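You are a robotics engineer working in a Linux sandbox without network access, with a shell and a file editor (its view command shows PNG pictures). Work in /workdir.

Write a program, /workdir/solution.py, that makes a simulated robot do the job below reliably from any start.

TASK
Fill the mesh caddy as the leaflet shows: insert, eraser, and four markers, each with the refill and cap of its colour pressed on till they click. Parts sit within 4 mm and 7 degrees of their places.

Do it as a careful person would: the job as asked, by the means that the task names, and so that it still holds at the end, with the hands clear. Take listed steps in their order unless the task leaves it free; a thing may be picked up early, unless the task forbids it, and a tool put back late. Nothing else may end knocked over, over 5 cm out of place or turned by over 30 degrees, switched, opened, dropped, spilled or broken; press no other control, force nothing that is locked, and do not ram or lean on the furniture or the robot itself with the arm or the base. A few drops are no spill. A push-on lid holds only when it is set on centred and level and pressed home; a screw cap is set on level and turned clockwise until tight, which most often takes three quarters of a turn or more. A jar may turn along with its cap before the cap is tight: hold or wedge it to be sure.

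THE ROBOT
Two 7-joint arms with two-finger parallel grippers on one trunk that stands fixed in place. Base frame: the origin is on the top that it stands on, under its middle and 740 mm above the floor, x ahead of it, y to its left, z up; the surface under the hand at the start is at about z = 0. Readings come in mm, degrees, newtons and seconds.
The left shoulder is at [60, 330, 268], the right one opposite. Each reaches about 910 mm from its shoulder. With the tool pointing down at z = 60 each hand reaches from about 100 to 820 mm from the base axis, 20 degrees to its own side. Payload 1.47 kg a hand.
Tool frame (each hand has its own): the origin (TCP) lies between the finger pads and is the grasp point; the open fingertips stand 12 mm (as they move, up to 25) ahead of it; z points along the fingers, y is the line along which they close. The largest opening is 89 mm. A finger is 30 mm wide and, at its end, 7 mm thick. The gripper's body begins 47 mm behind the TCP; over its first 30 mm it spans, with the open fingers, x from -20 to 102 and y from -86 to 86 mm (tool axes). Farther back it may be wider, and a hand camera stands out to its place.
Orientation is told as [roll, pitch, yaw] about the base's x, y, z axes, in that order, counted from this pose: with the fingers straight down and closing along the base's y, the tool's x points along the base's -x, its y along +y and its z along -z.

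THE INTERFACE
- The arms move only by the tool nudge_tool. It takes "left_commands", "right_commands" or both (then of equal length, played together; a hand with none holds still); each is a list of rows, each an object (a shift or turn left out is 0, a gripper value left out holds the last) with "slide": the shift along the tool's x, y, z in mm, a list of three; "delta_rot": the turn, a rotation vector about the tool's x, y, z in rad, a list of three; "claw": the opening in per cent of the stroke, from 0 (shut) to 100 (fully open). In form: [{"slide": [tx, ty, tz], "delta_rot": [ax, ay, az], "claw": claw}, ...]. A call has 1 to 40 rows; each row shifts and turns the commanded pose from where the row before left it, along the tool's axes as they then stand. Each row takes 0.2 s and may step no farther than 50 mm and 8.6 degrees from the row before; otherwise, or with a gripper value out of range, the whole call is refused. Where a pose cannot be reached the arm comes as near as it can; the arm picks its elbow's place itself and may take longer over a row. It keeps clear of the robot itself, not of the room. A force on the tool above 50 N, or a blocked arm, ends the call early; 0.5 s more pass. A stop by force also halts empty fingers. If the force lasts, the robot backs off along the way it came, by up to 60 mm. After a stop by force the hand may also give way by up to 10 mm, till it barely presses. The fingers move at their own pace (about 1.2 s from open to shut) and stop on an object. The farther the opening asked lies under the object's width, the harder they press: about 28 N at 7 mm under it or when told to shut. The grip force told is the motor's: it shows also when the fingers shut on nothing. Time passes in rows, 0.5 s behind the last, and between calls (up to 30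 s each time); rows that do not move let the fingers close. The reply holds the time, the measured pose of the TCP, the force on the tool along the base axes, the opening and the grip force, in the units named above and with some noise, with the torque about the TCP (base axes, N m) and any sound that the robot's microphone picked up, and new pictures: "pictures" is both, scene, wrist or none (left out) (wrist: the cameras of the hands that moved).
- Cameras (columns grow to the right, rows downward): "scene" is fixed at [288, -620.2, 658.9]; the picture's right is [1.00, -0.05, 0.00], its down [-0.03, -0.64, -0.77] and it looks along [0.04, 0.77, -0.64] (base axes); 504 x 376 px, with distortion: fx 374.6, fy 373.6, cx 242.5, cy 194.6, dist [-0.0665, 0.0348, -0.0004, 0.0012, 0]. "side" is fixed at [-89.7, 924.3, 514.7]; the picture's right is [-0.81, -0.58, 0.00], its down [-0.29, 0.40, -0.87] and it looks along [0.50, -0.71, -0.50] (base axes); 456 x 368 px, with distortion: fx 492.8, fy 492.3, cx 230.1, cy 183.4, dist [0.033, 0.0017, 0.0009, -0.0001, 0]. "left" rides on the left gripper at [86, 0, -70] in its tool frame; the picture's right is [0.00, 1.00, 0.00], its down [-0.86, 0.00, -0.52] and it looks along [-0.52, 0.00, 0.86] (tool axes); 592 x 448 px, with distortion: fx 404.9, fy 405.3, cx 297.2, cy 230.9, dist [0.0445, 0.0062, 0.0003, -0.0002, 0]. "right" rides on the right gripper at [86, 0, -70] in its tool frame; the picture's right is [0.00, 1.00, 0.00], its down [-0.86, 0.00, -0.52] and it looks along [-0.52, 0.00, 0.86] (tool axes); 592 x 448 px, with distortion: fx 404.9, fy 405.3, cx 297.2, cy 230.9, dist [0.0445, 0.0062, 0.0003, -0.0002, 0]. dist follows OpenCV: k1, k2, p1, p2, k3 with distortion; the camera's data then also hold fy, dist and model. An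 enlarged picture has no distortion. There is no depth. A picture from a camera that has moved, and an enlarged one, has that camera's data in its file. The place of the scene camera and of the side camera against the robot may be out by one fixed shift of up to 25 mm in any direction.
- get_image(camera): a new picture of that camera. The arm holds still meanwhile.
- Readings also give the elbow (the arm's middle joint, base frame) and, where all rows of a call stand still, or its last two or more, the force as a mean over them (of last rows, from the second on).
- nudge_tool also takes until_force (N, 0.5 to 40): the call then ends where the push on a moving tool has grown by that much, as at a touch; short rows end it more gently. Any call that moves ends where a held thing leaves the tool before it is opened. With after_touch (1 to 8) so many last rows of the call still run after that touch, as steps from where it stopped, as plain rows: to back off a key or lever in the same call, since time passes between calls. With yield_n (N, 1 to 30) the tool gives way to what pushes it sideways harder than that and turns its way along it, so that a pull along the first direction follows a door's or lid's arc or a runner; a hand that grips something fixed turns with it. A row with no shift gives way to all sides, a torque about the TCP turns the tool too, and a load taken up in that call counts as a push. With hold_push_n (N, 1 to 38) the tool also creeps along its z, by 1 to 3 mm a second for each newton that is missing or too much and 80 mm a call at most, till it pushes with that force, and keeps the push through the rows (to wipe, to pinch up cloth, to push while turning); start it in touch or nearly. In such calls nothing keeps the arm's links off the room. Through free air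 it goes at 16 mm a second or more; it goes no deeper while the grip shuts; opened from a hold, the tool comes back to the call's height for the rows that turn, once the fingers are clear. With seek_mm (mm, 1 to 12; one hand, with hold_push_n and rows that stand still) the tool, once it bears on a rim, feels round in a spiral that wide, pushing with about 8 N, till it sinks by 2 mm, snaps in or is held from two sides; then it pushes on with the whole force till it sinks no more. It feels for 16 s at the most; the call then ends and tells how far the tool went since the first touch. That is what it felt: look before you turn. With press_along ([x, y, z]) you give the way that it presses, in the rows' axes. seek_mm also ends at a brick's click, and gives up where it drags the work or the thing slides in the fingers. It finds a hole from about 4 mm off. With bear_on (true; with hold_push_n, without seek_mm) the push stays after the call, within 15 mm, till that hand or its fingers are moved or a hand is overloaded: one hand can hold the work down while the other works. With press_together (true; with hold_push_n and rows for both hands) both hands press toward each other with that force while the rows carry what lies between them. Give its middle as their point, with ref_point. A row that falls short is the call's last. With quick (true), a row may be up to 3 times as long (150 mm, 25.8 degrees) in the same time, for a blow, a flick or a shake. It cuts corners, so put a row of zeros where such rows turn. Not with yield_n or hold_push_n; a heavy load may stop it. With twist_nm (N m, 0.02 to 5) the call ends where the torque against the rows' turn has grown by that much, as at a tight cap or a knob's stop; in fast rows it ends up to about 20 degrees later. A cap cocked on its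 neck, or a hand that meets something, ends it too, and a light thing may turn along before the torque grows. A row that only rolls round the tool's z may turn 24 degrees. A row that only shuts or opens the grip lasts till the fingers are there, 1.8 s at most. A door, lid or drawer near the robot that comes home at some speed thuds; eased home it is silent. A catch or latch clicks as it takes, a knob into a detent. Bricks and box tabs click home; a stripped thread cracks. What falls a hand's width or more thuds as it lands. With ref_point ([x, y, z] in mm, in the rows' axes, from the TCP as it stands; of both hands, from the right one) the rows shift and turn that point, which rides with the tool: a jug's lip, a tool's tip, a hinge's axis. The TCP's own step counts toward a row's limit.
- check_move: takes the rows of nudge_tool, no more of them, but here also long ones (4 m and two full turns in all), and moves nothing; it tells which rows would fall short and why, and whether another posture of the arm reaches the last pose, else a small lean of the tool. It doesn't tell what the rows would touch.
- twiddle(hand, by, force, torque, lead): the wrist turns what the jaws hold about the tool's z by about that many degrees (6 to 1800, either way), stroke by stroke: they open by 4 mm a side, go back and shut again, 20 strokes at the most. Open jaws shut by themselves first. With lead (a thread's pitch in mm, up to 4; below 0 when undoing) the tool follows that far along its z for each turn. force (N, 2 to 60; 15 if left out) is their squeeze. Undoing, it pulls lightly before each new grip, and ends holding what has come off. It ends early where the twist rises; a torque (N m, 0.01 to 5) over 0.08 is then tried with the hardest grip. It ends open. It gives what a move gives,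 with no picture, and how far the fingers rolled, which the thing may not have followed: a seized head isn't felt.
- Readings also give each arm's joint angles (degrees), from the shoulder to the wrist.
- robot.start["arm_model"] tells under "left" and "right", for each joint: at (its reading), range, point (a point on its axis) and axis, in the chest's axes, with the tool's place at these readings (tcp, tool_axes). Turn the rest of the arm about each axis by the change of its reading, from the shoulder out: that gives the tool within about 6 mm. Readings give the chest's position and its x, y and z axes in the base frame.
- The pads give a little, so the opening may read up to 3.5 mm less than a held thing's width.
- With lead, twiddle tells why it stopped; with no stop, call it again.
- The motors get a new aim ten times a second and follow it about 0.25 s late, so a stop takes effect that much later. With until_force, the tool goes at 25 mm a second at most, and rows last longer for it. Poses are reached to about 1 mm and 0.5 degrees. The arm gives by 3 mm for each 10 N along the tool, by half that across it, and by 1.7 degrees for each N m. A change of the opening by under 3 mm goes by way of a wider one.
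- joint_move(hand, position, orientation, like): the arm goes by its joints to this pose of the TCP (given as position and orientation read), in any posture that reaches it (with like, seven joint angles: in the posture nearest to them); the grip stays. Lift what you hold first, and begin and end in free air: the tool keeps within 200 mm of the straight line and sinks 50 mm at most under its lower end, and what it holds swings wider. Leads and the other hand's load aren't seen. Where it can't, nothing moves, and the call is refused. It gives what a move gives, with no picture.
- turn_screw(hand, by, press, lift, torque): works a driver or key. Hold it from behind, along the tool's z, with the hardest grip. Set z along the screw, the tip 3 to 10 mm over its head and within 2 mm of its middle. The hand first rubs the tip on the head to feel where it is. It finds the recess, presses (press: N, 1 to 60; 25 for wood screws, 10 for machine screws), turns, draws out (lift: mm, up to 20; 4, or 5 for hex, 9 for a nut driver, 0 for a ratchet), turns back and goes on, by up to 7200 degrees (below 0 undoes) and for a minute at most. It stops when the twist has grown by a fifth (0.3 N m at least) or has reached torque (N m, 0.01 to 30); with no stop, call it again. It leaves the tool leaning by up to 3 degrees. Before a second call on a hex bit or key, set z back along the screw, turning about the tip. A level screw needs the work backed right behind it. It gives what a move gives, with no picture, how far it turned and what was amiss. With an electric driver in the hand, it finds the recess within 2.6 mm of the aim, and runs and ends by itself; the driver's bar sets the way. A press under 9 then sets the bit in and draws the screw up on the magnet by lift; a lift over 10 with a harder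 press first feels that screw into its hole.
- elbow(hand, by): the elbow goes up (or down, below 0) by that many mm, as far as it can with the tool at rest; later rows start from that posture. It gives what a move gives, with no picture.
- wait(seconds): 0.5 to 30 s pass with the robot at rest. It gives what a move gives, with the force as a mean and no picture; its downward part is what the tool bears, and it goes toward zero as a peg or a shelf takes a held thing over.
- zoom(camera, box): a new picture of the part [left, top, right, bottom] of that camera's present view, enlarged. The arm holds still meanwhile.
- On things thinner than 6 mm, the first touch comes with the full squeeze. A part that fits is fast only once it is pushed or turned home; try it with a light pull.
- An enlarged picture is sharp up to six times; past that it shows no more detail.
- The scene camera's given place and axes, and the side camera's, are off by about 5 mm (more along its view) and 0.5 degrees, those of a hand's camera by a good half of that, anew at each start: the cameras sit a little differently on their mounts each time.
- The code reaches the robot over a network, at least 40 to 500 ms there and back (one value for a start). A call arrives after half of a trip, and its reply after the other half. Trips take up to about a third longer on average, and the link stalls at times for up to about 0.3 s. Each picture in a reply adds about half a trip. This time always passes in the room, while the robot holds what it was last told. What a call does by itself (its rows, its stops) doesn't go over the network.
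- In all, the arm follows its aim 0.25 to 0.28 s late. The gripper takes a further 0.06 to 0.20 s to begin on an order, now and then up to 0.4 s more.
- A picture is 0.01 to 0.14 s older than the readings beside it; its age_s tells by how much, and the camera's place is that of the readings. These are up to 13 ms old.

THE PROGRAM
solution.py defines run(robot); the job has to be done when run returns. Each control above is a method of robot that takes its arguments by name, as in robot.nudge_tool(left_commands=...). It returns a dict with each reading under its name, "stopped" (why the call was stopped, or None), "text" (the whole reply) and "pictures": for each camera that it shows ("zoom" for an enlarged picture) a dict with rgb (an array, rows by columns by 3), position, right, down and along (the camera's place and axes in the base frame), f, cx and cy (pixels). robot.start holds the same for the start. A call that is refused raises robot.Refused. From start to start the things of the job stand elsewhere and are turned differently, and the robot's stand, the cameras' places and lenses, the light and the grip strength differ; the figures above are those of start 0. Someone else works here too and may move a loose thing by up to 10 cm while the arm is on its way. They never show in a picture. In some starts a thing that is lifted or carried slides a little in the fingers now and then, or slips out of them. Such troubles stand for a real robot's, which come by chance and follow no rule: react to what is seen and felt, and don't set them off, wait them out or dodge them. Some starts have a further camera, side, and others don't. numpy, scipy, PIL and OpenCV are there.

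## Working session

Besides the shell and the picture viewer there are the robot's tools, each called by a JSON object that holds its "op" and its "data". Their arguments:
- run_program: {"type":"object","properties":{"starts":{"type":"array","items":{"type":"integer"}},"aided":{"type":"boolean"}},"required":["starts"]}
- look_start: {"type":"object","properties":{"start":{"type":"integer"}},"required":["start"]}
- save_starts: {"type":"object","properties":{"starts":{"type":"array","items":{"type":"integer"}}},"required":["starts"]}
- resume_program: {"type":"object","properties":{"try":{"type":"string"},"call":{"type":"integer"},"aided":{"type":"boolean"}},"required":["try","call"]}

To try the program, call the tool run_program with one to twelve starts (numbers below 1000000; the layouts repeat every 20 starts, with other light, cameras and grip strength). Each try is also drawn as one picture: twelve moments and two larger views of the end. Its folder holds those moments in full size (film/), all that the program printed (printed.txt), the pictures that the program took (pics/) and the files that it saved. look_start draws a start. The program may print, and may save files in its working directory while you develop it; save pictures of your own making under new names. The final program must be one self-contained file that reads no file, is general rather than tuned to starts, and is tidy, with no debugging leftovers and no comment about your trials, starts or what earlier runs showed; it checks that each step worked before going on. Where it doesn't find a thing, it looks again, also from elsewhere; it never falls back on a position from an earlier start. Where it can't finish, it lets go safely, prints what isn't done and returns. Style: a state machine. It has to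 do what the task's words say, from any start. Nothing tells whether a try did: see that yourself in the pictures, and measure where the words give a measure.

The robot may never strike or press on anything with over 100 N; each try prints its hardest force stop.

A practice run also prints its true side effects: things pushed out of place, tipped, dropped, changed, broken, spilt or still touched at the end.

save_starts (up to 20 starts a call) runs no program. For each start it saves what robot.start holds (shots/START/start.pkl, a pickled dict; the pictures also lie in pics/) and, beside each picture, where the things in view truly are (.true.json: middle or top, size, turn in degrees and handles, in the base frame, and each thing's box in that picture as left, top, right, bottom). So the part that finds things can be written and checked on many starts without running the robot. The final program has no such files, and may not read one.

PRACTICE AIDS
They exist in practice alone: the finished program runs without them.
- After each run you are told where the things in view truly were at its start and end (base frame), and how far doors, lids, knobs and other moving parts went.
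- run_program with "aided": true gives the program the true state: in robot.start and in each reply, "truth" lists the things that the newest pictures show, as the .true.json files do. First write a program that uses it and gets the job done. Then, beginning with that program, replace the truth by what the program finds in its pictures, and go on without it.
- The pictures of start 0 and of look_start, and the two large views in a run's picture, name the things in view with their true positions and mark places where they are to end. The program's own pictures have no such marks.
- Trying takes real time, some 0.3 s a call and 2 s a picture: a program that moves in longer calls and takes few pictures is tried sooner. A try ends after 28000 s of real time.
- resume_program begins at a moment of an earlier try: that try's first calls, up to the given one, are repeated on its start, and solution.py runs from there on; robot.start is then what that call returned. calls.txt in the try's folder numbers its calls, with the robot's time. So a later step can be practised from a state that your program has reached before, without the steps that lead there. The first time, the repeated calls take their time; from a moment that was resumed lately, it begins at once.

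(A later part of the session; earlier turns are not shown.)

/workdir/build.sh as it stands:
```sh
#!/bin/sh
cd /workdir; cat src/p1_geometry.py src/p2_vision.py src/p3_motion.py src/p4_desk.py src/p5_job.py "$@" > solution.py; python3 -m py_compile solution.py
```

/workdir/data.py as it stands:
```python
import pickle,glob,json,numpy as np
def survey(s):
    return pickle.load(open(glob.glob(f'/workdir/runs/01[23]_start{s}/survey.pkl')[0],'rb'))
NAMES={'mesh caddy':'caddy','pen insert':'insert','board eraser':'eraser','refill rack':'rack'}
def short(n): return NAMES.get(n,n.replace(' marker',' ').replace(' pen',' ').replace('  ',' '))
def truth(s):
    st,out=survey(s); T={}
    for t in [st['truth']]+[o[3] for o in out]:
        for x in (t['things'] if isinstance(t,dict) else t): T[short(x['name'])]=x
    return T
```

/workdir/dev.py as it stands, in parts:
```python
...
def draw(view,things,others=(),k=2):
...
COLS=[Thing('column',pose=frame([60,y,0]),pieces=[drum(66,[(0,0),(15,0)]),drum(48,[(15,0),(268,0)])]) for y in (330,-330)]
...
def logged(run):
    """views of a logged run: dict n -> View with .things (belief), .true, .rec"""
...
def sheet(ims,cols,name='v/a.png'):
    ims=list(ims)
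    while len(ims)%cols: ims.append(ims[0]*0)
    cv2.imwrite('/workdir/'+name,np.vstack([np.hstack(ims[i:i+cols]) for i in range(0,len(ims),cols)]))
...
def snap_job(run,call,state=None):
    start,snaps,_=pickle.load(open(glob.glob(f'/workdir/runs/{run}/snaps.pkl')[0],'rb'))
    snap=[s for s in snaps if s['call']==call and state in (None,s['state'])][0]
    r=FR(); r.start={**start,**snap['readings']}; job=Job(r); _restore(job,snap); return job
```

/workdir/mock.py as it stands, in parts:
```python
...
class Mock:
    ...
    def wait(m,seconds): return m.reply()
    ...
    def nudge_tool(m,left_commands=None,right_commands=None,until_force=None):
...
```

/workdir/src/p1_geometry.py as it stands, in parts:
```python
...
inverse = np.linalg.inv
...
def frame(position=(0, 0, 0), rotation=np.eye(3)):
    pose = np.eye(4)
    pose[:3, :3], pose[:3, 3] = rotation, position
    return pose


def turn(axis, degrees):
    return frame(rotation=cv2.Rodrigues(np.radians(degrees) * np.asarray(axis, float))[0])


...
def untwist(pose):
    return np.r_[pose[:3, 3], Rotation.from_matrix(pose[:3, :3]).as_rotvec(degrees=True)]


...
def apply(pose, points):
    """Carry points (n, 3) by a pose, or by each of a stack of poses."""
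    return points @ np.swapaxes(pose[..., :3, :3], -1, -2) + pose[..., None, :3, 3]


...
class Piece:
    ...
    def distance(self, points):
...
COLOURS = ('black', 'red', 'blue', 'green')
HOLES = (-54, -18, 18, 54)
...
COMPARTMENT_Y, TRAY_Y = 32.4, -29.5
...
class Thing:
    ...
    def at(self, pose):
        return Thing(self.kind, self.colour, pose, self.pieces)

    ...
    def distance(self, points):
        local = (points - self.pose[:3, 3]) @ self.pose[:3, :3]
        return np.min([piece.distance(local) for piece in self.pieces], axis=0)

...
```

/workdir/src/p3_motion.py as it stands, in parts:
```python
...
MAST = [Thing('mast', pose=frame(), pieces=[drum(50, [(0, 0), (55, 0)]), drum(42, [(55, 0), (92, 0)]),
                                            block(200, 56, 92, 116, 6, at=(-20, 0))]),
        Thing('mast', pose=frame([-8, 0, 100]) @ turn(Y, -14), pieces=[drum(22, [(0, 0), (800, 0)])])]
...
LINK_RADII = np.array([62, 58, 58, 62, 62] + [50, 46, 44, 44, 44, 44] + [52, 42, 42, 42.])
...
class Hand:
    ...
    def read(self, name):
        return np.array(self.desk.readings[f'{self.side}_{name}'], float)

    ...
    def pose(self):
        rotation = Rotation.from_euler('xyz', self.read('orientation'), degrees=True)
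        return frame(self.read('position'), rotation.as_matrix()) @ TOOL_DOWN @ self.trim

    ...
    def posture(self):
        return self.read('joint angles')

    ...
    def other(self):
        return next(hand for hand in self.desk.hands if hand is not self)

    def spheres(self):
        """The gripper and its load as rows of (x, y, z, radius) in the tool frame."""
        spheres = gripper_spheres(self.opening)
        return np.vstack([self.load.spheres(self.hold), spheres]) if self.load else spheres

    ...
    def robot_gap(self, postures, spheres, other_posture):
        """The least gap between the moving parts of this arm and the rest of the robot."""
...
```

View /workdir/runs/022_start1/film.png

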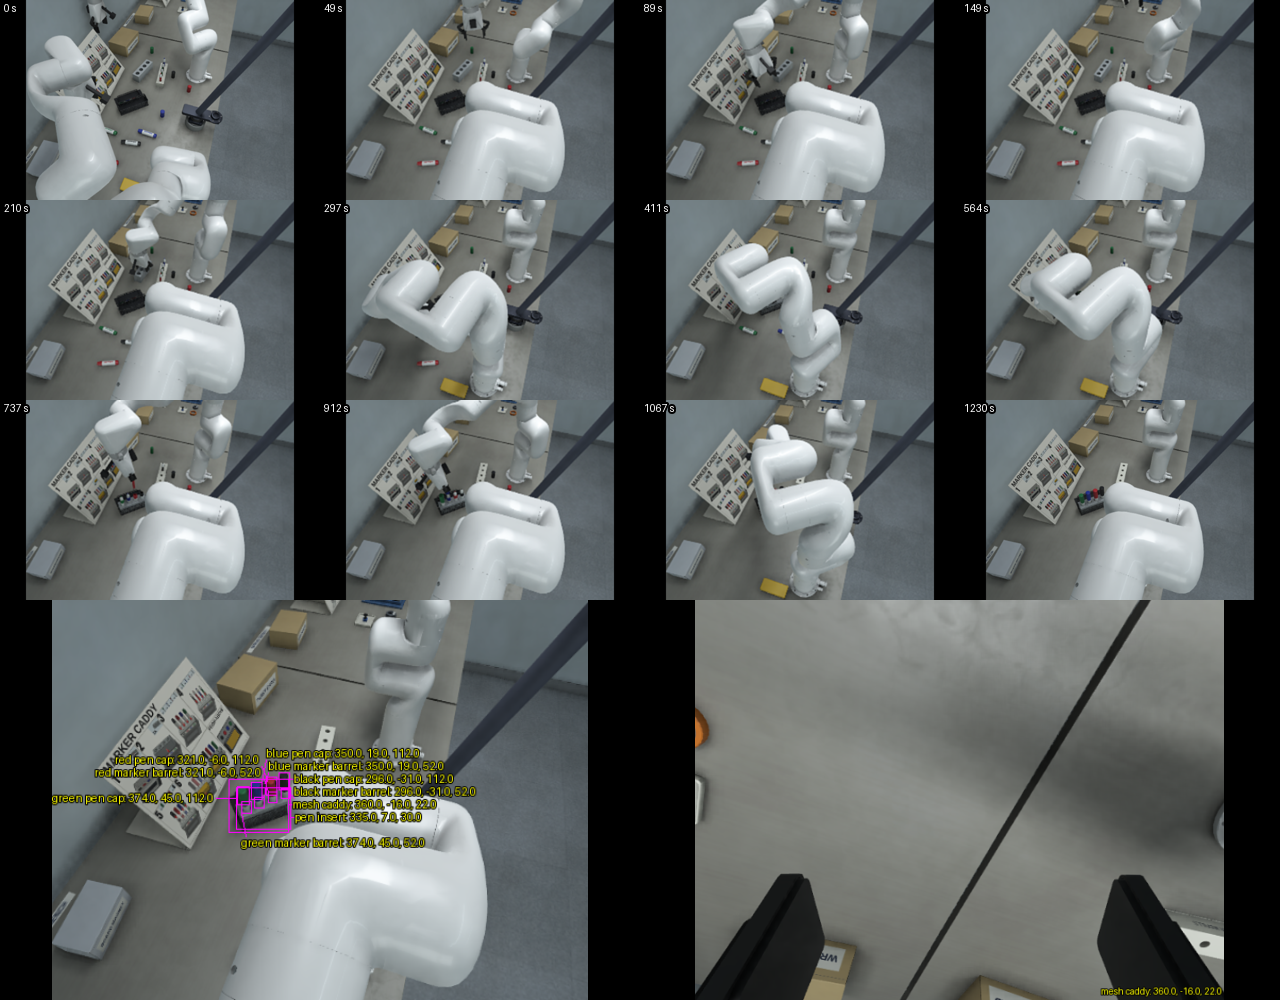

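```bash
cd /workdir && sed -n '/^#70[0-9] /,$p' runs/022_start1/log.txt | cut -c1-200 | tail -90; echo; sed -n '/^#61 /,/^#17[0-9] /p' runs/022_start1/log.txt | cut -c1-200 | head -50
```

```text
#701 t=1051.0 r=869 inspect black cap right w=32.6 F=[-0.5,0.2,0.1]
    v115 refine black cap [0.97,0.63] [294.3,-31.7,112.5] ERR[-1.7,-0.7,0.5] tilt 0.7/0
#704 t=1053.1 r=870 choose black cap right w=32.6 F=[0.3,0.7,-0.6]
#704 t=1053.1 r=871 measure eraser left w=30.2 F=[0.5,-0.4,-0.1]
    v118 refine caddy [0.95,0.91] [360.4,-16.1,22.7] ERR[0.4,-0.1,0.7] yaw 0.1 tilt 0
    v118 refine insert [0.79,0.14] [335.9,7.1,30.0] ERR[0.9,0.1,-0.0] yaw -0.1 tilt 0
    v118 refine black barrel [0.83,0.00] [296.6,-30.7,51.6] ERR[0.6,0.3,-0.4] tilt 0.0/0
    v118 refine red barrel [1.00,0.00] [321.5,-5.4,51.6] ERR[0.5,0.6,-0.4] tilt 0.0/0
    v118 refine blue barrel [1.00,0.18] [350.2,19.5,51.6] ERR[0.2,0.5,-0.4] tilt 0.0/0
    v118 refine green barrel [0.85,0.04] [374.7,44.7,51.6] ERR[0.7,-0.3,-0.4] tilt 0.0/0
    v118 refine green refill [0.00,0.00] [374.7,44.7,79.7] ERR[0.7,-0.3,-0.3] tilt 0.0/0
    v118 refine blue refill [0.00,0.00] [350.2,19.5,79.7] ERR[0.2,0.5,-0.3] tilt 0.0/0
    v118 refine red refill [0.00,0.00] [321.5,-5.4,79.7] ERR[0.5,0.6,-0.3] tilt 0.0/0
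    v118 refine black refill [0.00,0.00] [296.6,-30.7,79.7] ERR[0.6,0.3,-0.3] tilt 0.0/0
    v118 refine green cap [0.92,0.81] [374.6,44.8,111.8] ERR[0.6,-0.2,-0.2] tilt 0.0/0
    v118 refine blue cap [0.92,0.89] [350.3,19.2,111.8] ERR[0.3,0.2,-0.2] tilt 0.0/0
    v118 refine red cap [0.94,1.00] [321.6,-5.4,111.8] ERR[0.6,0.6,-0.2] tilt 0.0/0
    v118 refine black cap [0.94,0.89] [296.7,-30.7,111.8] ERR[0.7,0.3,-0.2] tilt 0.0/0
#718 t=1077.5 r=886 approach eraser left w=88.8 F=[-0.3,0.5,-0.4]
    v120 refine eraser [0.92,1.00] [171.5,399.5,16.0] ERR[0.5,0.5,-0.0] yaw 0.2 tilt 0
#726 t=1092.0 r=894 grip eraser left w=60.0 F=[0.4,0.6,0.3]
    settle [-0.3,-0.0,-0.7]
#729 t=1097.7 r=897 lift eraser left w=50.0 F=[-0.1,0.6,1.1] lean=-30
    #730 nudge_tool t=1099.7 stopped=stopped in row 6 (left hand): the held thing left the tool; the commanded pose is now the measured one heard=None
  TROUBLE the left hand was held up
#730 t=1099.7 r=899 recover eraser left w=0.2 F=[-0.8,0.6,0.6]
#730 t=1099.7 r=899 choose eraser left w=0.2 F=[-0.8,0.6,0.6]
#730 t=1099.7 r=899 revisit eraser left w=0.2 F=[-0.8,0.6,0.6]
    v122 refine eraser [0.00,0.82] [380.9,-37.3,20.0] ERR[208.9,-436.3,4.0] yaw 44.1 tilt 0
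  TROUBLE the eraser is not in the caddy
#744 t=1114.9 r=908 recover eraser left w=89.0 F=[0.6,-0.4,0.2]
#744 t=1114.9 r=908 survey eraser left w=89.0 F=[0.6,-0.4,0.2]
    search 6 unknown []
#766 t=1145.3 r=927 choose eraser left w=89.0 F=[0.5,0.4,-0.2]
#766 t=1145.3 r=928 measure eraser left w=89.0 F=[0.5,0.4,-0.2]
    v131 refine caddy [0.97,0.91] [360.3,-16.0,22.7] ERR[0.3,-0.0,0.7] yaw 0.1 tilt 0
    v131 refine insert [0.92,0.23] [335.7,7.3,30.0] ERR[0.7,0.3,-0.0] yaw 0.1 tilt 0
    v131 refine black barrel [1.00,0.06] [296.4,-30.5,51.6] ERR[0.4,0.5,-0.4] tilt 0.0/0
    v131 refine red barrel [1.00,0.21] [321.4,-5.2,51.6] ERR[0.4,0.8,-0.4] tilt 0.0/0
    v131 refine blue barrel [0.99,0.00] [350.0,19.4,51.6] ERR[-0.0,0.4,-0.4] tilt 0.0/0
    v131 refine green barrel [0.94,0.00] [374.5,45.1,51.6] ERR[0.5,0.1,-0.4] tilt 0.0/0
    v131 refine green refill [0.00,0.00] [374.5,45.1,79.7] ERR[0.5,0.1,-0.3] tilt 0.0/0
    v131 refine blue refill [0.00,0.00] [350.0,19.4,79.7] ERR[-0.0,0.4,-0.3] tilt 0.0/0
    v131 refine red refill [0.00,0.00] [321.4,-5.2,79.7] ERR[0.4,0.8,-0.3] tilt 0.0/0
    v131 refine black refill [0.00,0.00] [296.4,-30.5,79.7] ERR[0.4,0.5,-0.3] tilt 0.0/0
    v131 refine green cap [0.92,1.00] [374.7,44.8,111.8] ERR[0.7,-0.2,-0.2] tilt 0.0/0
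    v131 refine blue cap [0.94,1.00] [350.2,19.3,111.8] ERR[0.2,0.3,-0.2] tilt 0.0/0
    v131 refine red cap [0.94,0.89] [321.5,-5.3,111.8] ERR[0.5,0.7,-0.2] tilt 0.0/0
    v131 refine black cap [0.97,0.61] [296.7,-30.6,111.8] ERR[0.7,0.4,-0.2] tilt 0.0/0
#778 t=1172.2 r=944 approach eraser left w=89.0 F=[0.0,0.4,-0.5]
    v133 refine eraser [0.93,1.00] [172.7,399.8,16.0] ERR[0.7,0.8,-0.0] yaw 0.4 tilt 0
#786 t=1187.1 r=953 grip eraser left w=60.1 F=[-0.1,0.1,0.3]
    settle [-0.2,-0.2,0.1]
#792 t=1195.7 r=957 lift eraser left w=49.9 F=[0.5,-0.3,0.0] lean=-30
#794 t=1199.5 r=960 carry eraser left w=50.3 F=[-0.1,0.0,-0.6]
    v134 hold 13.29 change [-7.2,1.8,13.0] before ERR[4.6,1.3,6.0] yaw -8.8 tilt 30 after ERR[5.2,1.8,6.2] yaw -3.9 tilt 30 SLID
  TROUBLE there is too little room to seat the eraser as it is held
#798 t=1203.6 r=965 recover eraser left w=49.9 F=[-0.1,-0.5,0.2]
#798 t=1203.6 r=965 put_down eraser left w=49.9 F=[-0.1,-0.5,0.2]
    #801 nudge_tool t=1211.5 stopped=stopped in row 17 (left hand): the force on the tool changed by as much as was asked; the commanded pose now l heard=None
  TROUBLE the left hand met something on its way down
#801 t=1211.5 r=970 recover eraser left w=49.9 F=[0.2,1.4,-1.0]
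#802 t=1212.8 r=971 carry eraser left w=49.9 F=[-0.1,-0.2,-0.2]
  TROUBLE the left arm finds no way to the work
#802 t=1212.8 r=971 recover eraser left w=49.9 F=[-0.1,-0.2,-0.2]
#802 t=1212.8 r=971 carry eraser left w=49.9 F=[-0.1,-0.2,-0.2]
  TROUBLE the left arm finds no way to the work
#802 t=1212.8 r=971 recover eraser left w=49.9 F=[-0.1,-0.2,-0.2]
#802 t=1212.8 r=971 put_down eraser left w=49.9 F=[-0.1,-0.2,-0.2]
    #805 nudge_tool t=1217.7 stopped=stopped in row 17 (left hand): the force on the tool changed by as much as was asked; the commanded pose now l heard=None
  TROUBLE the left hand met something on its way down
#805 t=1217.7 r=975 recover eraser left w=49.9 F=[0.8,3.2,-1.4]
#806 t=1219.1 r=976 carry eraser left w=49.9 F=[0.4,-0.5,-0.5]
  TROUBLE the left arm finds no way to the work
#806 t=1219.1 r=976 recover eraser left w=49.9 F=[0.4,-0.5,-0.5]
#806 t=1219.1 r=976 carry eraser left w=49.9 F=[0.4,-0.5,-0.5]
  TROUBLE the left arm finds no way to the work
#806 t=1219.1 r=976 give_up eraser left w=49.9 F=[0.4,-0.5,-0.5]
#806 t=1219.1 r=976 put_down eraser left w=49.9 F=[0.4,-0.5,-0.5]
    #809 nudge_tool t=1223.8 stopped=stopped in row 16 (left hand): the force on the tool changed by as much as was asked; the commanded pose now l heard=None
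  TROUBLE the left hand met something on its way down
    #810 nudge_tool t=1224.7 stopped=stopped in row 2 (left hand): the force on the tool changed by as much as was asked; the commanded pose now li heard=None
```

```bash
cd /workdir && cat show.py; sed -n '/^#59[0-9] /,/^#6[12][0-9] /p' runs/022_start2/log.txt | cut -c1-200 | head -40
```

```text
exec(open('/workdir/dev.py').read())
V=logged(sys.argv[1]); ims=[]; k=1 if len(sys.argv)>3 else 2
for n in map(int,sys.argv[2:]):
    v=V[n]; im=draw(v,list(v.things.values())+([v.load] if v.load else []),MAST+COLS,k=k); cv2.putText(im,str(n),(5,20),0,.7,(255,255,255),2); ims.append(im)
sheet(ims,min(2,len(ims)))
#593 t=927.5 r=775 release red cap right w=23.0 F=[0.7,1.1,0.3] over=-0.0 misses=0
#595 t=931.6 r=777 inspect red cap right w=31.4 F=[0.2,-1.1,0.3]
    v99 refine red cap [0.99,0.84] [298.5,-90.6,112.4] ERR[0.5,0.4,0.4] tilt 0.3/0
#598 t=934.0 r=779 choose red cap right w=31.4 F=[0.0,-0.7,0.2]
#598 t=934.0 r=779 approach black cap right w=31.4 F=[0.0,-0.7,0.2]
    REFUSED joint_move it found no way there; nothing moved [179.0,-327.0,181.0] [31.0,-54.0,-35.0,160.0,-13.0,96.0,-147.0]
    TEXT right hand would fall short: row 9, 10 (row 9: the arm would meet the robot's body; short by 15.0 mm and 0.0 degrees; no clear posture reaches the last pose from here; it does with the tool t
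    REFUSED joint_move it found no way there; nothing moved [179.0,-327.0,181.0] [31.0,-54.0,-35.0,160.0,-13.0,96.0,-147.0]
    TEXT right hand would fall short: row 9, 10 (row 9: the arm would meet the robot's body; short by 15.0 mm and 0.0 degrees; no clear posture reaches the last pose from here; it does with the tool t
    REFUSED joint_move it found no way there; nothing moved [179.0,-327.0,181.0] [31.0,-54.0,-35.0,160.0,-13.0,96.0,-147.0]
    TEXT right hand would fall short: row 9, 10 (row 9: the arm would meet the robot's body; short by 15.0 mm and 0.0 degrees; no clear posture reaches the last pose from here; it does with the tool t
  TROUBLE the right arm finds no way to the work
#610 t=948.9 r=787 recover black cap right w=31.4 F=[0.3,-1.1,-0.5]
```

```bash
cd /workdir && cat > t8.py <<'EOF'
exec(open('/workdir/dev.py').read())
np.set_printoptions(suppress=True,precision=1,linewidth=150)
for call,state in ((792,'lift'),(798,'put_down'),(801,'recover'),(805,'recover')):
    j=snap_job('022_start1',call,state); h=j.hand; d=j.desk
    e=h.load.at(h.pose@h.hold)
    print(call,'tool',h.pose[:3,3],'z',h.pose[:3,2].round(2)*100,'x',h.pose[:3,0].round(2)*100,'q',h.posture)
    print('   eraser centre',e.centre,'lowest',apply(e.pose,e.vertices)[:,2].min(),'hold',untwist(h.hold))
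    if len(h.path): print('   path',[p[:3,3] for p in h.path])
    tools,links=h.arm.links(h.posture[None]); sp=h.spheres(); c=apply(tools,sp[:,:3])[0]
    g=h.arm.column.distance(c)-sp[:,3]; print('   column gap hand',g.min(),sp[g.argmin()],' links',(h.arm.column.distance(links[0])-LINK_RADII)[5:])
    print('   robot gap',h.robot_gap(h.posture[None],sp,h.other.posture))
V=logged('022_start1')
sheet([draw(V[n],list(V[n].things.values())+([V[n].load] if V[n].load else []),MAST+COLS,k=1) for n in (132,133,134)],3)
EOF
python3 t8.py; grep -n "^8[01][0-9]" runs/022_start1/calls.txt | cut -c1-200 | head -20
```

```text
792 tool [184.  399.8  42.7] z [-50.   0. -87.] x [ 87.   1. -50.] q [-16.  -16.9  -1.5 169.8 -10.9  56.3  -8.1]
   eraser centre [172.7 400.   16. ] lowest -0.21977327128697594 hold [  11.4   -0.    42.7   -0.  -150.2   -0. ]
   path [array([184.1, 399.9, 192.7]), array([184.1, 399.9,  87.7]), array([184.1, 399.9,  42.7])]
   column gap hand 10.356872006891336 [-32.6  15.   56.4  10. ]  links [280.9 234.4 188.4 145.7 112.3  95.3  92.5 169.8 148.3 126.9]
   robot gap [10.4]
798 tool [385.4 -54.9 195.7] z [ 13.  58. -80.] x [-75. -47. -46.] q [ 59.9  30.3   2.   83.1 -24.1  95.7 -76. ]
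   eraser centre [387.2 -39.2 171.2] lowest 136.9872218980225 hold [  13.5    0.    40.8    0.  -137.1   -0. ]
   column gap hand 407.21337084157983 [  0.  64. -51.   9.]  links [295.8 311.4 333.4 360.6 393.5 431.1 464.2 533.8 506.9 482.5]
   robot gap [60.]
801 tool [191.5 401.1 115.9] z [-68.  -0. -74.] x [ 74.   0. -68.] q [-12.9 -15.1  -1.  155.8  -9.5  81.2  -8.4]
   eraser centre [173.8 401.   92.7] lowest 76.41328534874454 hold [  13.5    0.    40.8    0.  -137.1   -0. ]
   path [array([190.5, 400. , 189.1]), array([190.5, 400. ,  84.1]), array([190.5, 400. ,  39.1])]
   column gap hand 31.41271504295115 [-34.4  15.   55.3  10. ]  links [295.7 256.3 219.9 189.3 169.8 164.6 166.7 225.4 193.5 164.1]
   robot gap [31.4]
805 tool [190.9 401.4 117.4] z [-68.  -0. -74.] x [ 74.   0. -68.] q [-12.6 -15.4  -1.3 155.8  -9.5  81.5  -8.4]
   eraser centre [173.2 401.3  94.2] lowest 77.91328534874454 hold [  13.5    0.    40.8    0.  -137.1   -0. ]
   path [array([190.5, 400. , 189.1]), array([190.5, 400. ,  84.1]), array([190.5, 400. ,  39.1])]
   column gap hand 30.94808857644304 [-34.4  15.   55.3  10. ]  links [295.8 256.6 220.2 189.5 170.  164.8 166.8 225.2 193.1 163.7]
   robot gap [30.9]
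800:800 1207.4 s check_move
801:801 1211.5 s nudge_tool
802:802 1212.8 s nudge_tool
803:803 1213.7 s joint_move
804:804 1213.7 s check_move
805:805 1217.7 s nudge_tool
806:806 1219.1 s nudge_tool
807:807 1219.9 s joint_move
808:808 1220.0 s check_move
809:809 1223.8 s nudge_tool
810:810 1224.7 s nudge_tool
811:811 1225.9 s nudge_tool
812:812 1226.6 s nudge_tool
813:813 1228.0 s nudge_tool
814:814 1230.3 s joint_move
```

View /workdir/v/a.png

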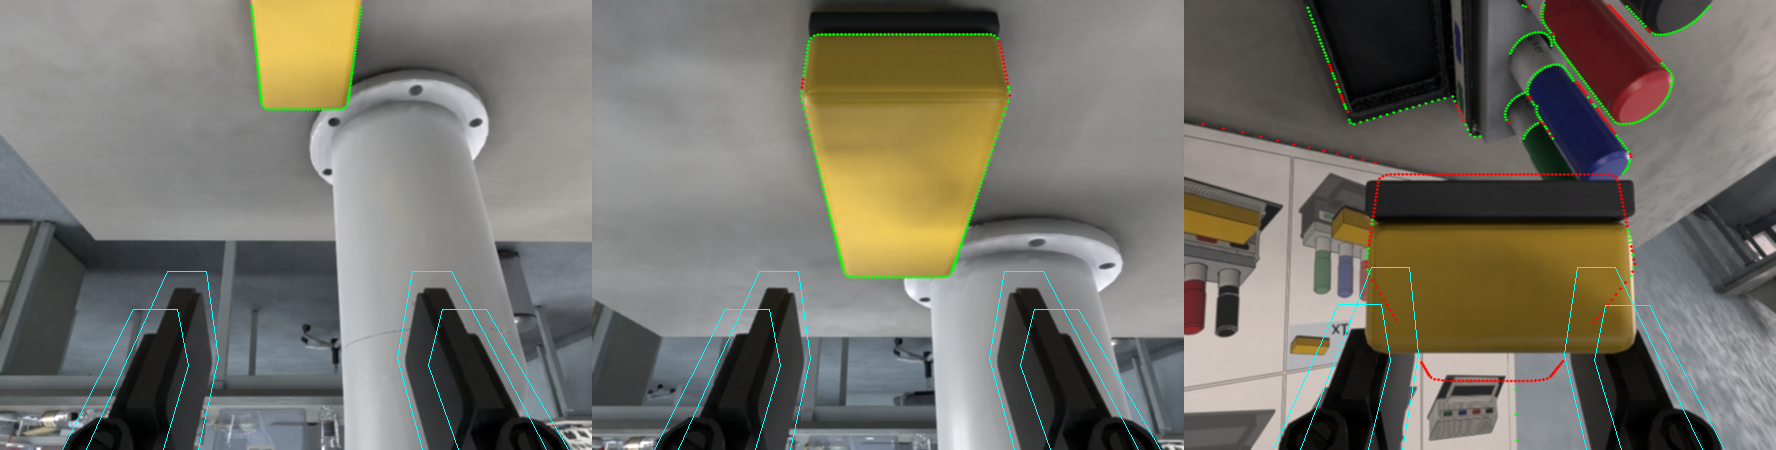

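```bash
cd /workdir && cat > solution.py <<'EOF'
import numpy as np
def run(robot):
    for cam in ('scene', 'side', 'left', 'right'):
        try: robot.get_image(camera=cam)
        except robot.Refused as e: print(cam, e)
    for k in range(8):
        r = robot.wait(seconds=1)
        print(r['left_position'], r['left_ft_force'], r['left_wrist_torque'], r['left_joint angles'])
        r = robot.nudge_tool(left_commands=[{'slide': [1.36, 0, 1.48]}])
    robot.get_image(camera='left'); robot.get_image(camera='scene')
EOF
```

```text
(no output)
```

{"op": "resume_program", "data": {"try": "022_start1", "call": 801, "aided": true}}

```text
start 1: the program ran to its end; ended at 1230 s after 22 calls; force stops 0; side effects: board eraser is still touched; picture: runs/023_start1/film.png
truly, at the start (base frame, mm): mesh caddy middle [361.0, -16.0, 22.0], turned 44.0 degrees; pen insert middle [375.0, -240.0, 26.0], turned 77.0 degrees; board eraser middle [171.0, 399.0, 16.0], turned -180.0 degrees; black marker barrel middle [265.0, 211.0, 10.0], turned 101.0 degrees; red marker barrel middle [324.0, 338.0, 10.0], turned 113.0 degrees; blue marker barrel middle [208.0, 139.0, 10.0], turned 89.0 degrees; green marker barrel middle [398.0, 188.0, 10.0], turned 88.0 degrees; black refill middle [259.0, -274.0, 51.0], turned -82.0 degrees; black pen cap middle [193.0, -274.0, 23.0], turned -93.0 degrees; red refill middle [247.0, -191.0, 51.0], turned -82.0 degrees; red pen cap middle [77.0, -197.0, 23.0], turned 76.0 degrees; blue refill middle [265.0, -315.0, 51.0], turned -82.0 degrees; blue pen cap middle [171.0, 13.0, 23.0], turned 94.0 degrees; green refill middle [253.0, -232.0, 51.0], turned -82.0 degrees; green pen cap middle [389.0, -444.0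, 23.0], turned -116.0 degrees; index card box middle [585.0, -440.0, 45.0], turned -95.0 degrees
truly, at the end (base frame, mm): mesh caddy middle [360.0, -16.0, 22.0], turned 44.0 degrees; pen insert middle [335.0, 7.0, 30.0], turned 44.0 degrees; board eraser middle [175.0, 402.0, 71.0], turned 179.0 degrees; black marker barrel middle [296.0, -31.0, 52.0], turned -151.0 degrees; black pen cap middle [296.0, -31.0, 112.0], turned 84.0 degrees; red pen cap middle [321.0, -6.0, 112.0], turned 59.0 degrees; board magnet box middle [585.0, 420.0, 30.0], turned -83.0 degrees
[191.9, 401.1, 116.5] [1.2, 3.2, -1.5] [0.12, -0.1, -0.19] [-12.8, -15.3, -1.0, 155.9, -9.5, 81.3, -8.5]
[191.9, 400.6, 115.7] [0.7, 4.8, 2.4] [0.09, 0.1, -0.3] [-12.7, -14.8, -0.8, 155.7, -9.5, 81.3, -8.4]
[191.4, 401.0, 113.3] [0.8, 4.1, 1.5] [0.05, 0.1, -0.29] [-12.8, -14.4, -0.9, 155.9, -9.6, 80.8, -8.4]
[191.4, 401.5, 111.8] [0.4, 5.8, 3.2] [0.05, 0.23, -0.43] [-12.7, -14.0, -0.9, 155.9, -9.7, 80.5, -8.4]
[190.9, 401.5, 109.9] [0.8, 5.5, 3.0] [0.08, 0.24, -0.42] [-12.8, -13.7, -0.9, 156.1, -9.8, 80.1, -8.4]
[190.9, 401.9, 108.1] [0.6, 6.6, 3.4] [0.09, 0.24, -0.42] [-12.8, -13.4, -0.9, 156.2, -9.9, 79.7, -8.4]
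[191.1, 401.2, 106.2] [0.9, 7.3, 3.4] [0.06, 0.26, -0.48] [-12.7, -13.1, -0.9, 156.2, -9.9, 79.3, -8.3]
[191.0, 401.1, 104.1] [0.1, 5.6, 3.4] [0.08, 0.27, -0.49] [-12.7, -12.7, -0.9, 156.3, -9.9, 78.9, -8.2]
```

```bash
cd /workdir && ./build.sh src/x_snap.py src/x_log.py && ls runs/023_start1 runs/023_start1/pics && python3 - <<'EOF'
import cv2,glob,numpy as np
fs=sorted(glob.glob('/workdir/runs/023_start1/pics/*.png'))[-6:]
print(fs)
ims=[cv2.resize(cv2.imread(f),(592,448)) for f in fs]
while len(ims)<6: ims.append(ims[0]*0)
cv2.imwrite('/workdir/v/a.png',np.vstack([np.hstack(ims[:3]),np.hstack(ims[3:])]))
EOF
```

```text
runs/023_start1:
calls.txt
film
film.png
pics
printed.txt
solution.py

runs/023_start1/pics:
861_scene.json
861_scene.png
862_side.json
862_side.png
863_left.json
863_left.png
864_right.json
864_right.png
881_left.json
881_left.png
882_scene.json
882_scene.png
['/workdir/runs/023_start1/pics/861_scene.png', '/workdir/runs/023_start1/pics/862_side.png', '/workdir/runs/023_start1/pics/863_left.png', '/workdir/runs/023_start1/pics/864_right.png', '/workdir/runs/023_start1/pics/881_left.png', '/workdir/runs/023_start1/pics/882_scene.png']
```

View /workdir/v/a.png

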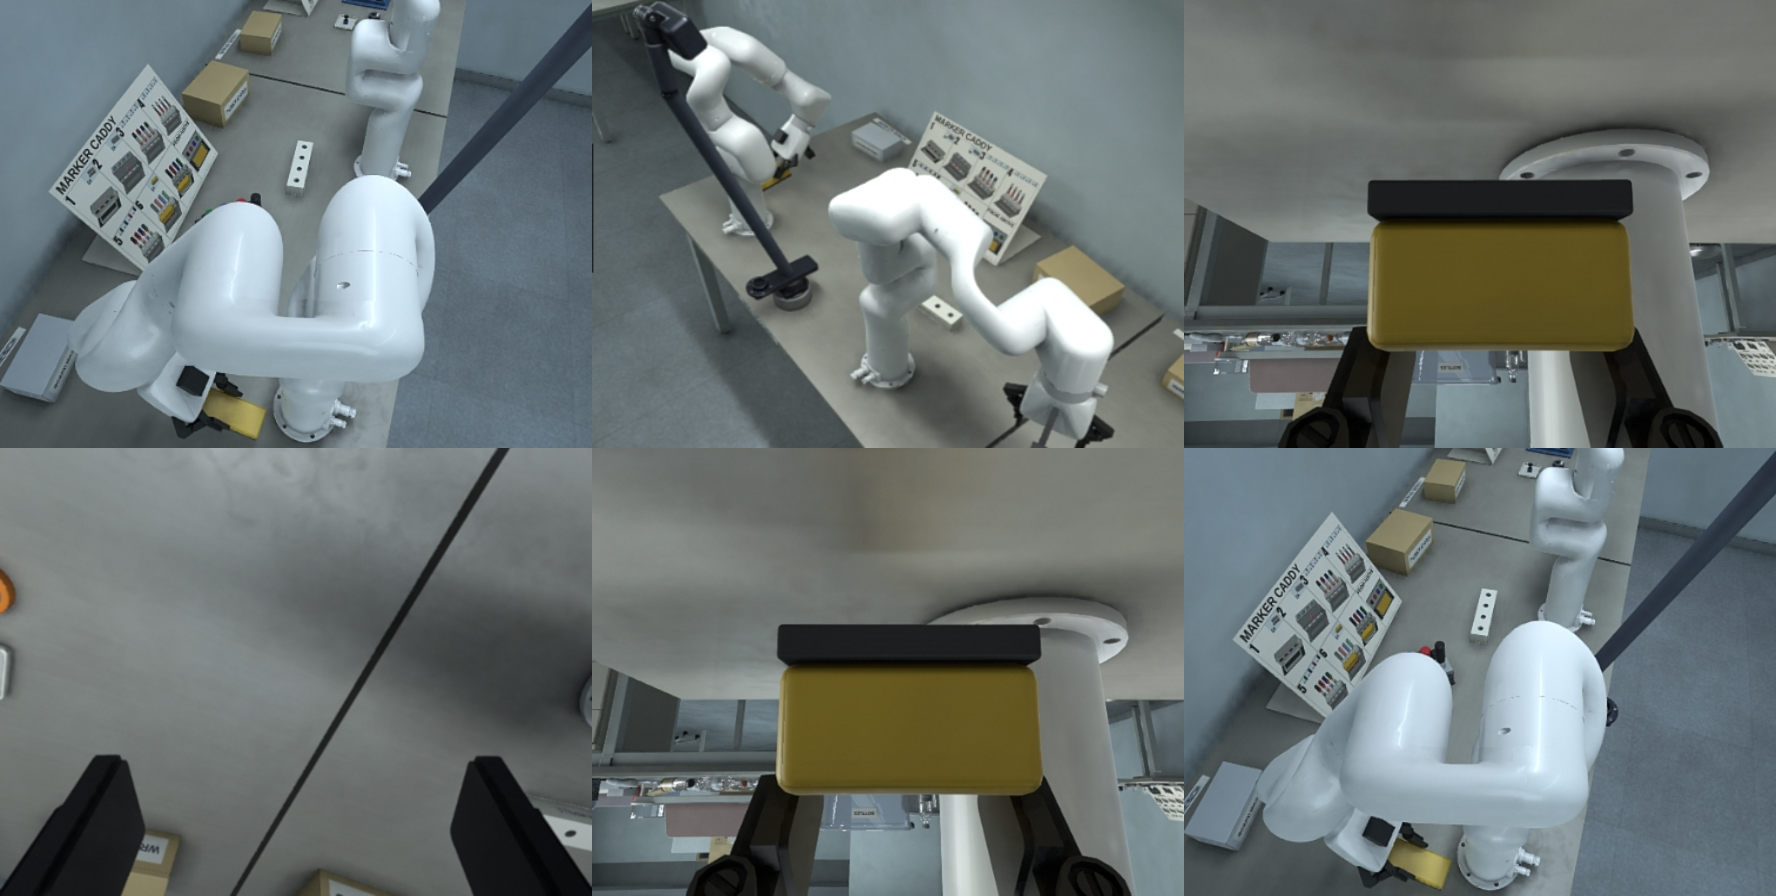

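```bash
cd /workdir && cat > check.py <<'EOF'
"""check.py RUN: place errors (caddy frame) from the last logged truth; distance of parts to columns"""
exec(open('/workdir/dev.py').read())
for d in sorted(glob.glob(f'/workdir/runs/{sys.argv[1]}_start*'),key=lambda p:int(p.split('start')[-1])):
    T={}
    for r in pickle.load(open(d+'/views.pkl','rb')): T.update(r['truth'])
    c=T['caddy']; P=inverse(frame([*c['centre'][:2],0])@turn(Z,c['yaw']))
    want={'insert':(0,COMPARTMENT_Y,30),'eraser':(0,TRAY_Y,20)}
    for col,x in zip(COLOURS,HOLES): want[col+' barrel']=(x,COMPARTMENT_Y,52); want[col+' cap']=(x,COMPARTMENT_Y,112)
    out=[]
    for n,w in want.items():
        e=apply(P,np.array([T[n]['centre']],float))[0]-w
        if n in('insert','eraser') or np.linalg.norm(e)>2.6: out.append(f"{n} {np.round(e,1).tolist()}"+(f" yaw {(T[n]['yaw']-c['yaw']+90)%180-90:.0f}" if n in('insert','eraser') else '')+f" t{T[n]['tilt']}")
    print(d.split('/')[-1],' | '.join(out))
EOF
python3 check.py 022; python3 check.py 020; grep -h -B6 -A1 "lower .*misses=[1-9]" runs/022_start18/log.txt | cut -c1-170 | head -70
```

```text
022_start1 insert [-2.0, 1.5, 0.0] yaw 0 t0 | eraser [-1.5, -3.8, 145.0] yaw 9 t30 | black barrel [-2.5, 1.3, 0.0] t0 | black cap [-2.5, 1.3, 0.0] t0 | red barrel [-3.1, 1.9, 0.0] t0 | red cap [-3.1, 1.9, 0.0] t0
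022_start2 insert [-1.1, 2.1, 0.0] yaw 0 t0 | eraser [-0.5, 0.6, 0.0] yaw -1 t0 | red barrel [-1.5, 2.9, 0.0] t0 | red cap [-1.5, 2.9, 0.0] t0
022_start3 insert [-0.6, -0.4, 0.0] yaw 0 t0 | eraser [1.5, 1.5, 0.0] yaw 0 t0
022_start10 insert [0.0, 1.4, 0.0] yaw -1 t0 | eraser [1.6, 0.4, 0.0] yaw -1 t0 | blue barrel [-0.6, 2.8, 0.0] t0 | blue cap [-0.6, 2.8, 0.0] t0
022_start13 insert [-1.1, 1.4, 0.0] yaw 0 t0 | eraser [0.6, 1.5, 0.0] yaw 0 t0 | black barrel [-2.1, 2.3, 0.0] t0 | black cap [-2.1, 2.3, 0.0] t0 | blue barrel [-2.7, 1.0, 0.0] t0 | blue cap [-2.7, 1.0, 0.0] t0
022_start14 insert [1.1, 0.6, 0.0] yaw -1 t0 | eraser [1.2, 1.1, 0.0] yaw 0 t0 | black barrel [0.6, 2.7, 0.0] t0 | black cap [0.6, 2.7, 0.0] t0
022_start15 insert [-0.4, -0.5, 0.0] yaw 1 t0 | eraser [1.6, 3.1, 0.0] yaw 1 t0
022_start16 insert [1.3, -1.0, 0.0] yaw 0 t0 | eraser [-0.2, -0.2, 0.0] yaw 0 t0 | red barrel [2.6, -1.0, 0.0] t0 | red cap [2.6, -1.0, 0.0] t0
022_start17 insert [1.2, -0.4, 0.0] yaw 1 t0 | eraser [0.0, 1.4, 0.0] yaw 0 t0 | black barrel [3.0, -1.8, 0.0] t0 | black cap [3.0, -1.8, 0.0] t0 | red barrel [3.1, -2.3, 0.0] t0 | red cap [3.1, -2.3, 0.0] t0
022_start18 insert [0.9, -1.3, 0.0] yaw 1 t0 | eraser [-0.0, 1.5, 0.0] yaw 1 t0 | red barrel [3.0, -2.9, 0.0] t0 | red cap [3.0, -2.9, 0.0] t0
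022_start19 insert [-0.9, -0.8, 0.0] yaw 1 t0 | eraser [-1.3, 1.7, 0.0] yaw 0 t0
020_start0 insert [1.4, 0.4, 0.0] yaw 1 t0 | eraser [0.4, 0.4, 0.0] yaw 0 t0
020_start1 insert [0.1, 0.8, 0.0] yaw 1 t0 | eraser [151.6, 460.0, -4.0] yaw -44 t0
020_start2 insert [-1.1, 2.1, 0.0] yaw 0 t0 | eraser [0.2, -4.7, 151.0] yaw 0 t19 | black barrel [-1.9, 2.3, 0.0] t0 | black cap [-1.9, 2.3, 0.0] t0 | red barrel [-1.5, 2.9, 0.0] t0 | red cap [-1.5, 2.9, 0.0] t0
020_start4 insert [0.4, 1.0, 0.0] yaw 1 t0 | eraser [1.1, 0.4, 0.0] yaw 1 t0
020_start5 insert [2.3, -1.2, 0.0] yaw 0 t0 | eraser [0.2, -0.6, 0.0] yaw -1 t0 | black barrel [2.9, -1.0, 0.0] t0 | black cap [2.9, -1.0, 0.0] t0 | red barrel [2.9, -2.0, 0.0] t0 | red cap [2.9, -2.0, 0.0] t0 | blue barrel [3.7, -1.1, 0.0] t0 | blue cap [3.7, -1.1, 0.0] t0 | green barrel [1.5, -2.3, 0.0] t0 | green cap [1.5, -2.3, 0.0] t0
020_start6 insert [-2.2, 0.8, 0.0] yaw 0 t0 | eraser [-0.7, 2.1, 0.0] yaw 0 t0
020_start7 insert [-0.5, -0.6, 0.0] yaw 0 t0 | eraser [0.4, -0.0, 0.0] yaw 0 t0
020_start8 insert [0.2, 1.1, 0.0] yaw 0 t0 | eraser [0.9, 1.2, 0.0] yaw 0 t0 | black barrel [1.1, 2.9, 0.0] t0 | black cap [1.1, 2.9, 0.0] t0 | blue barrel [0.1, 3.3, 0.0] t0 | blue cap [0.1, 3.3, 0.0] t0
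020_start9 insert [-0.1, 0.7, 0.0] yaw 0 t0 | eraser [1.5, 0.3, 0.0] yaw 0 t0
020_start10 insert [-0.3, 0.5, 0.0] yaw 1 t0 | eraser [2.8, -8.5, 151.0] yaw 2 t22 | blue barrel [-1.8, 2.2, 0.0] t0 | blue cap [-1.8, 2.2, 0.0] t0 | green barrel [-1.8, 2.5, 0.0] t0 | green cap [-1.8, 2.5, 0.0] t0
020_start11 insert [-0.9, 0.3, 0.0] yaw 1 t0 | eraser [-0.0, 0.6, 0.0] yaw 0 t0 | green barrel [-0.9, 2.5, 0.0] t0 | green cap [-0.9, 2.5, 0.0] t0
020_start12 insert [1.7, 0.7, 0.0] yaw 0 t0 | eraser [-1.1, 1.8, 0.0] yaw 0 t0
#339 t=541.3 r=447 lower black refill right w=16.2 F=[0.1,0.1,-1.0] over=71.7 misses=0
    #340 nudge_tool t=543.8 stopped=stopped in row 10 (right hand): the force on the tool changed by as much as was asked; the commanded pose now  heard=None
#341 t=544.8 r=449 align black refill right w=16.2 F=[0.0,0.1,0.8] lean=0
    v57 hold 0.12 change [-0.0,-0.0,0.0] before ERR[0.1,0.3,-0.3] tilt 0.2/0 after ERR[0.0,0.3,-0.3] tilt 0.2/0
    v57 refine black barrel [0.62,0.53] [425.0,55.3,51.6] ERR[0.0,-3.7,-0.4] tilt 0.0/0
    settle [-0.3,-0.2,0.0]
#348 t=551.3 r=455 lower black refill right w=16.2 F=[0.4,-0.1,-0.5] over=72.0 misses=1
    #349 nudge_tool t=554.0 stopped=stopped in row 11 (right hand): the force on the tool changed by as much as was asked; the commanded pose now  heard=None
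#350 t=555.0 r=458 align black refill right w=16.2 F=[0.5,-0.1,0.5] lean=0
    v58 hold 0.03 change [-0.0,-0.0,0.0] before ERR[0.4,-0.1,-0.8] tilt 0.2/0 after ERR[0.4,-0.1,-0.8] tilt 0.2/0
    v58 refine black barrel [0.63,0.53] [425.0,55.4,51.6] ERR[-0.0,-3.6,-0.4] tilt 0.0/0
    settle [0.3,-0.2,-0.1]
#354 t=558.4 r=462 lower black refill right w=16.2 F=[-0.5,0.4,0.2] over=72.1 misses=2
    #355 nudge_tool t=561.1 stopped=stopped in row 10 (right hand): the force on the tool changed by as much as was asked; the commanded pose now  heard=None
#356 t=562.1 r=464 align black refill right w=16.2 F=[-0.1,0.5,0.0] lean=0
    v59 hold 0.02 change [0.0,-0.0,0.0] before ERR[0.4,0.2,-0.1] tilt 0.2/0 after ERR[0.4,0.2,-0.1] tilt 0.2/0
    v59 refine black barrel [0.65,0.53] [425.0,55.7,51.6] ERR[-0.0,-3.3,-0.4] tilt 0.0/0
    settle [-0.2,0.2,-0.5]
#363 t=568.6 r=469 lower black refill right w=16.2 F=[0.2,-0.5,-0.7] over=72.5 misses=3
    #364 nudge_tool t=571.2 stopped=stopped in row 10 (right hand): the force on the tool changed by as much as was asked; the commanded pose now  heard=None
#365 t=572.2 r=472 align black refill right w=16.2 F=[0.3,0.0,-0.6] lean=0
    v60 hold 0.02 change [0.0,-0.0,0.0] before ERR[0.2,0.3,-0.2] tilt 0.3/0 after ERR[0.2,0.3,-0.2] tilt 0.3/0
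    v60 refine black barrel [0.62,0.54] [425.0,55.3,51.6] ERR[-0.0,-3.7,-0.4] tilt 0.0/0
    settle [0.3,0.2,0.1]
#369 t=575.7 r=475 lower black refill right w=16.2 F=[0.1,-0.3,-0.9] over=71.9 misses=4
    #370 nudge_tool t=578.3 stopped=stopped in row 10 (right hand): the force on the tool changed by as much as was asked; the commanded pose now  heard=None
#371 t=579.3 r=479 align black refill right w=16.2 F=[0.5,1.1,-0.4] lean=0
    v61 hold 0.04 change [0.0,-0.0,0.0] before ERR[-0.3,0.7,-0.8] tilt 0.3/0 after ERR[-0.3,0.7,-0.8] tilt 0.3/0
    v61 refine black barrel [0.64,0.53] [424.9,55.5,51.6] ERR[-0.1,-3.5,-0.4] tilt 0.0/0
    settle [0.3,-0.1,0.7]
#375 t=582.7 r=482 lower black refill right w=16.2 F=[-0.1,-0.5,-0.2] over=71.3 misses=5
    #376 nudge_tool t=585.4 stopped=stopped in row 10 (right hand): the force on the tool changed by as much as was asked; the commanded pose now  heard=None
#377 t=586.4 r=484 align black refill right w=16.2 F=[-0.6,-0.2,0.4] lean=0
    v62 hold 0.06 change [0.0,-0.0,0.0] before ERR[-0.4,0.3,0.2] tilt 0.3/0 after ERR[-0.4,0.3,0.2] tilt 0.3/0
    v62 refine black barrel [0.69,0.51] [425.0,55.4,51.6] ERR[-0.0,-3.6,-0.4] tilt 0.0/0
    settle [0.1,0.4,0.5]
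#383 t=592.0 r=489 lower black refill right w=16.2 F=[-1.6,-0.1,-0.5] over=71.5 misses=6
    #384 nudge_tool t=594.5 stopped=stopped in row 10 (right hand): the force on the tool changed by as much as was asked; the commanded pose now  heard=None
#385 t=595.5 r=492 align black refill right w=16.2 F=[0.6,0.1,0.0] lean=0
    v63 hold 0.02 change [0.0,-0.0,0.0] before ERR[-0.5,-0.0,0.0] tilt 0.4/1 after ERR[-0.5,-0.0,0.0] tilt 0.4/1
    v63 refine black barrel [0.68,0.53] [424.9,55.6,51.6] ERR[-0.1,-3.4,-0.4] tilt 0.0/0
    settle [-0.4,0.3,-0.3]
#389 t=599.1 r=495 lower black refill right w=16.2 F=[1.2,0.6,-0.7] over=72.3 misses=7
#391 t=609.8 r=504 press black refill right w=16.2 F=[-0.7,0.2,-0.5] over=1.3 misses=7
```

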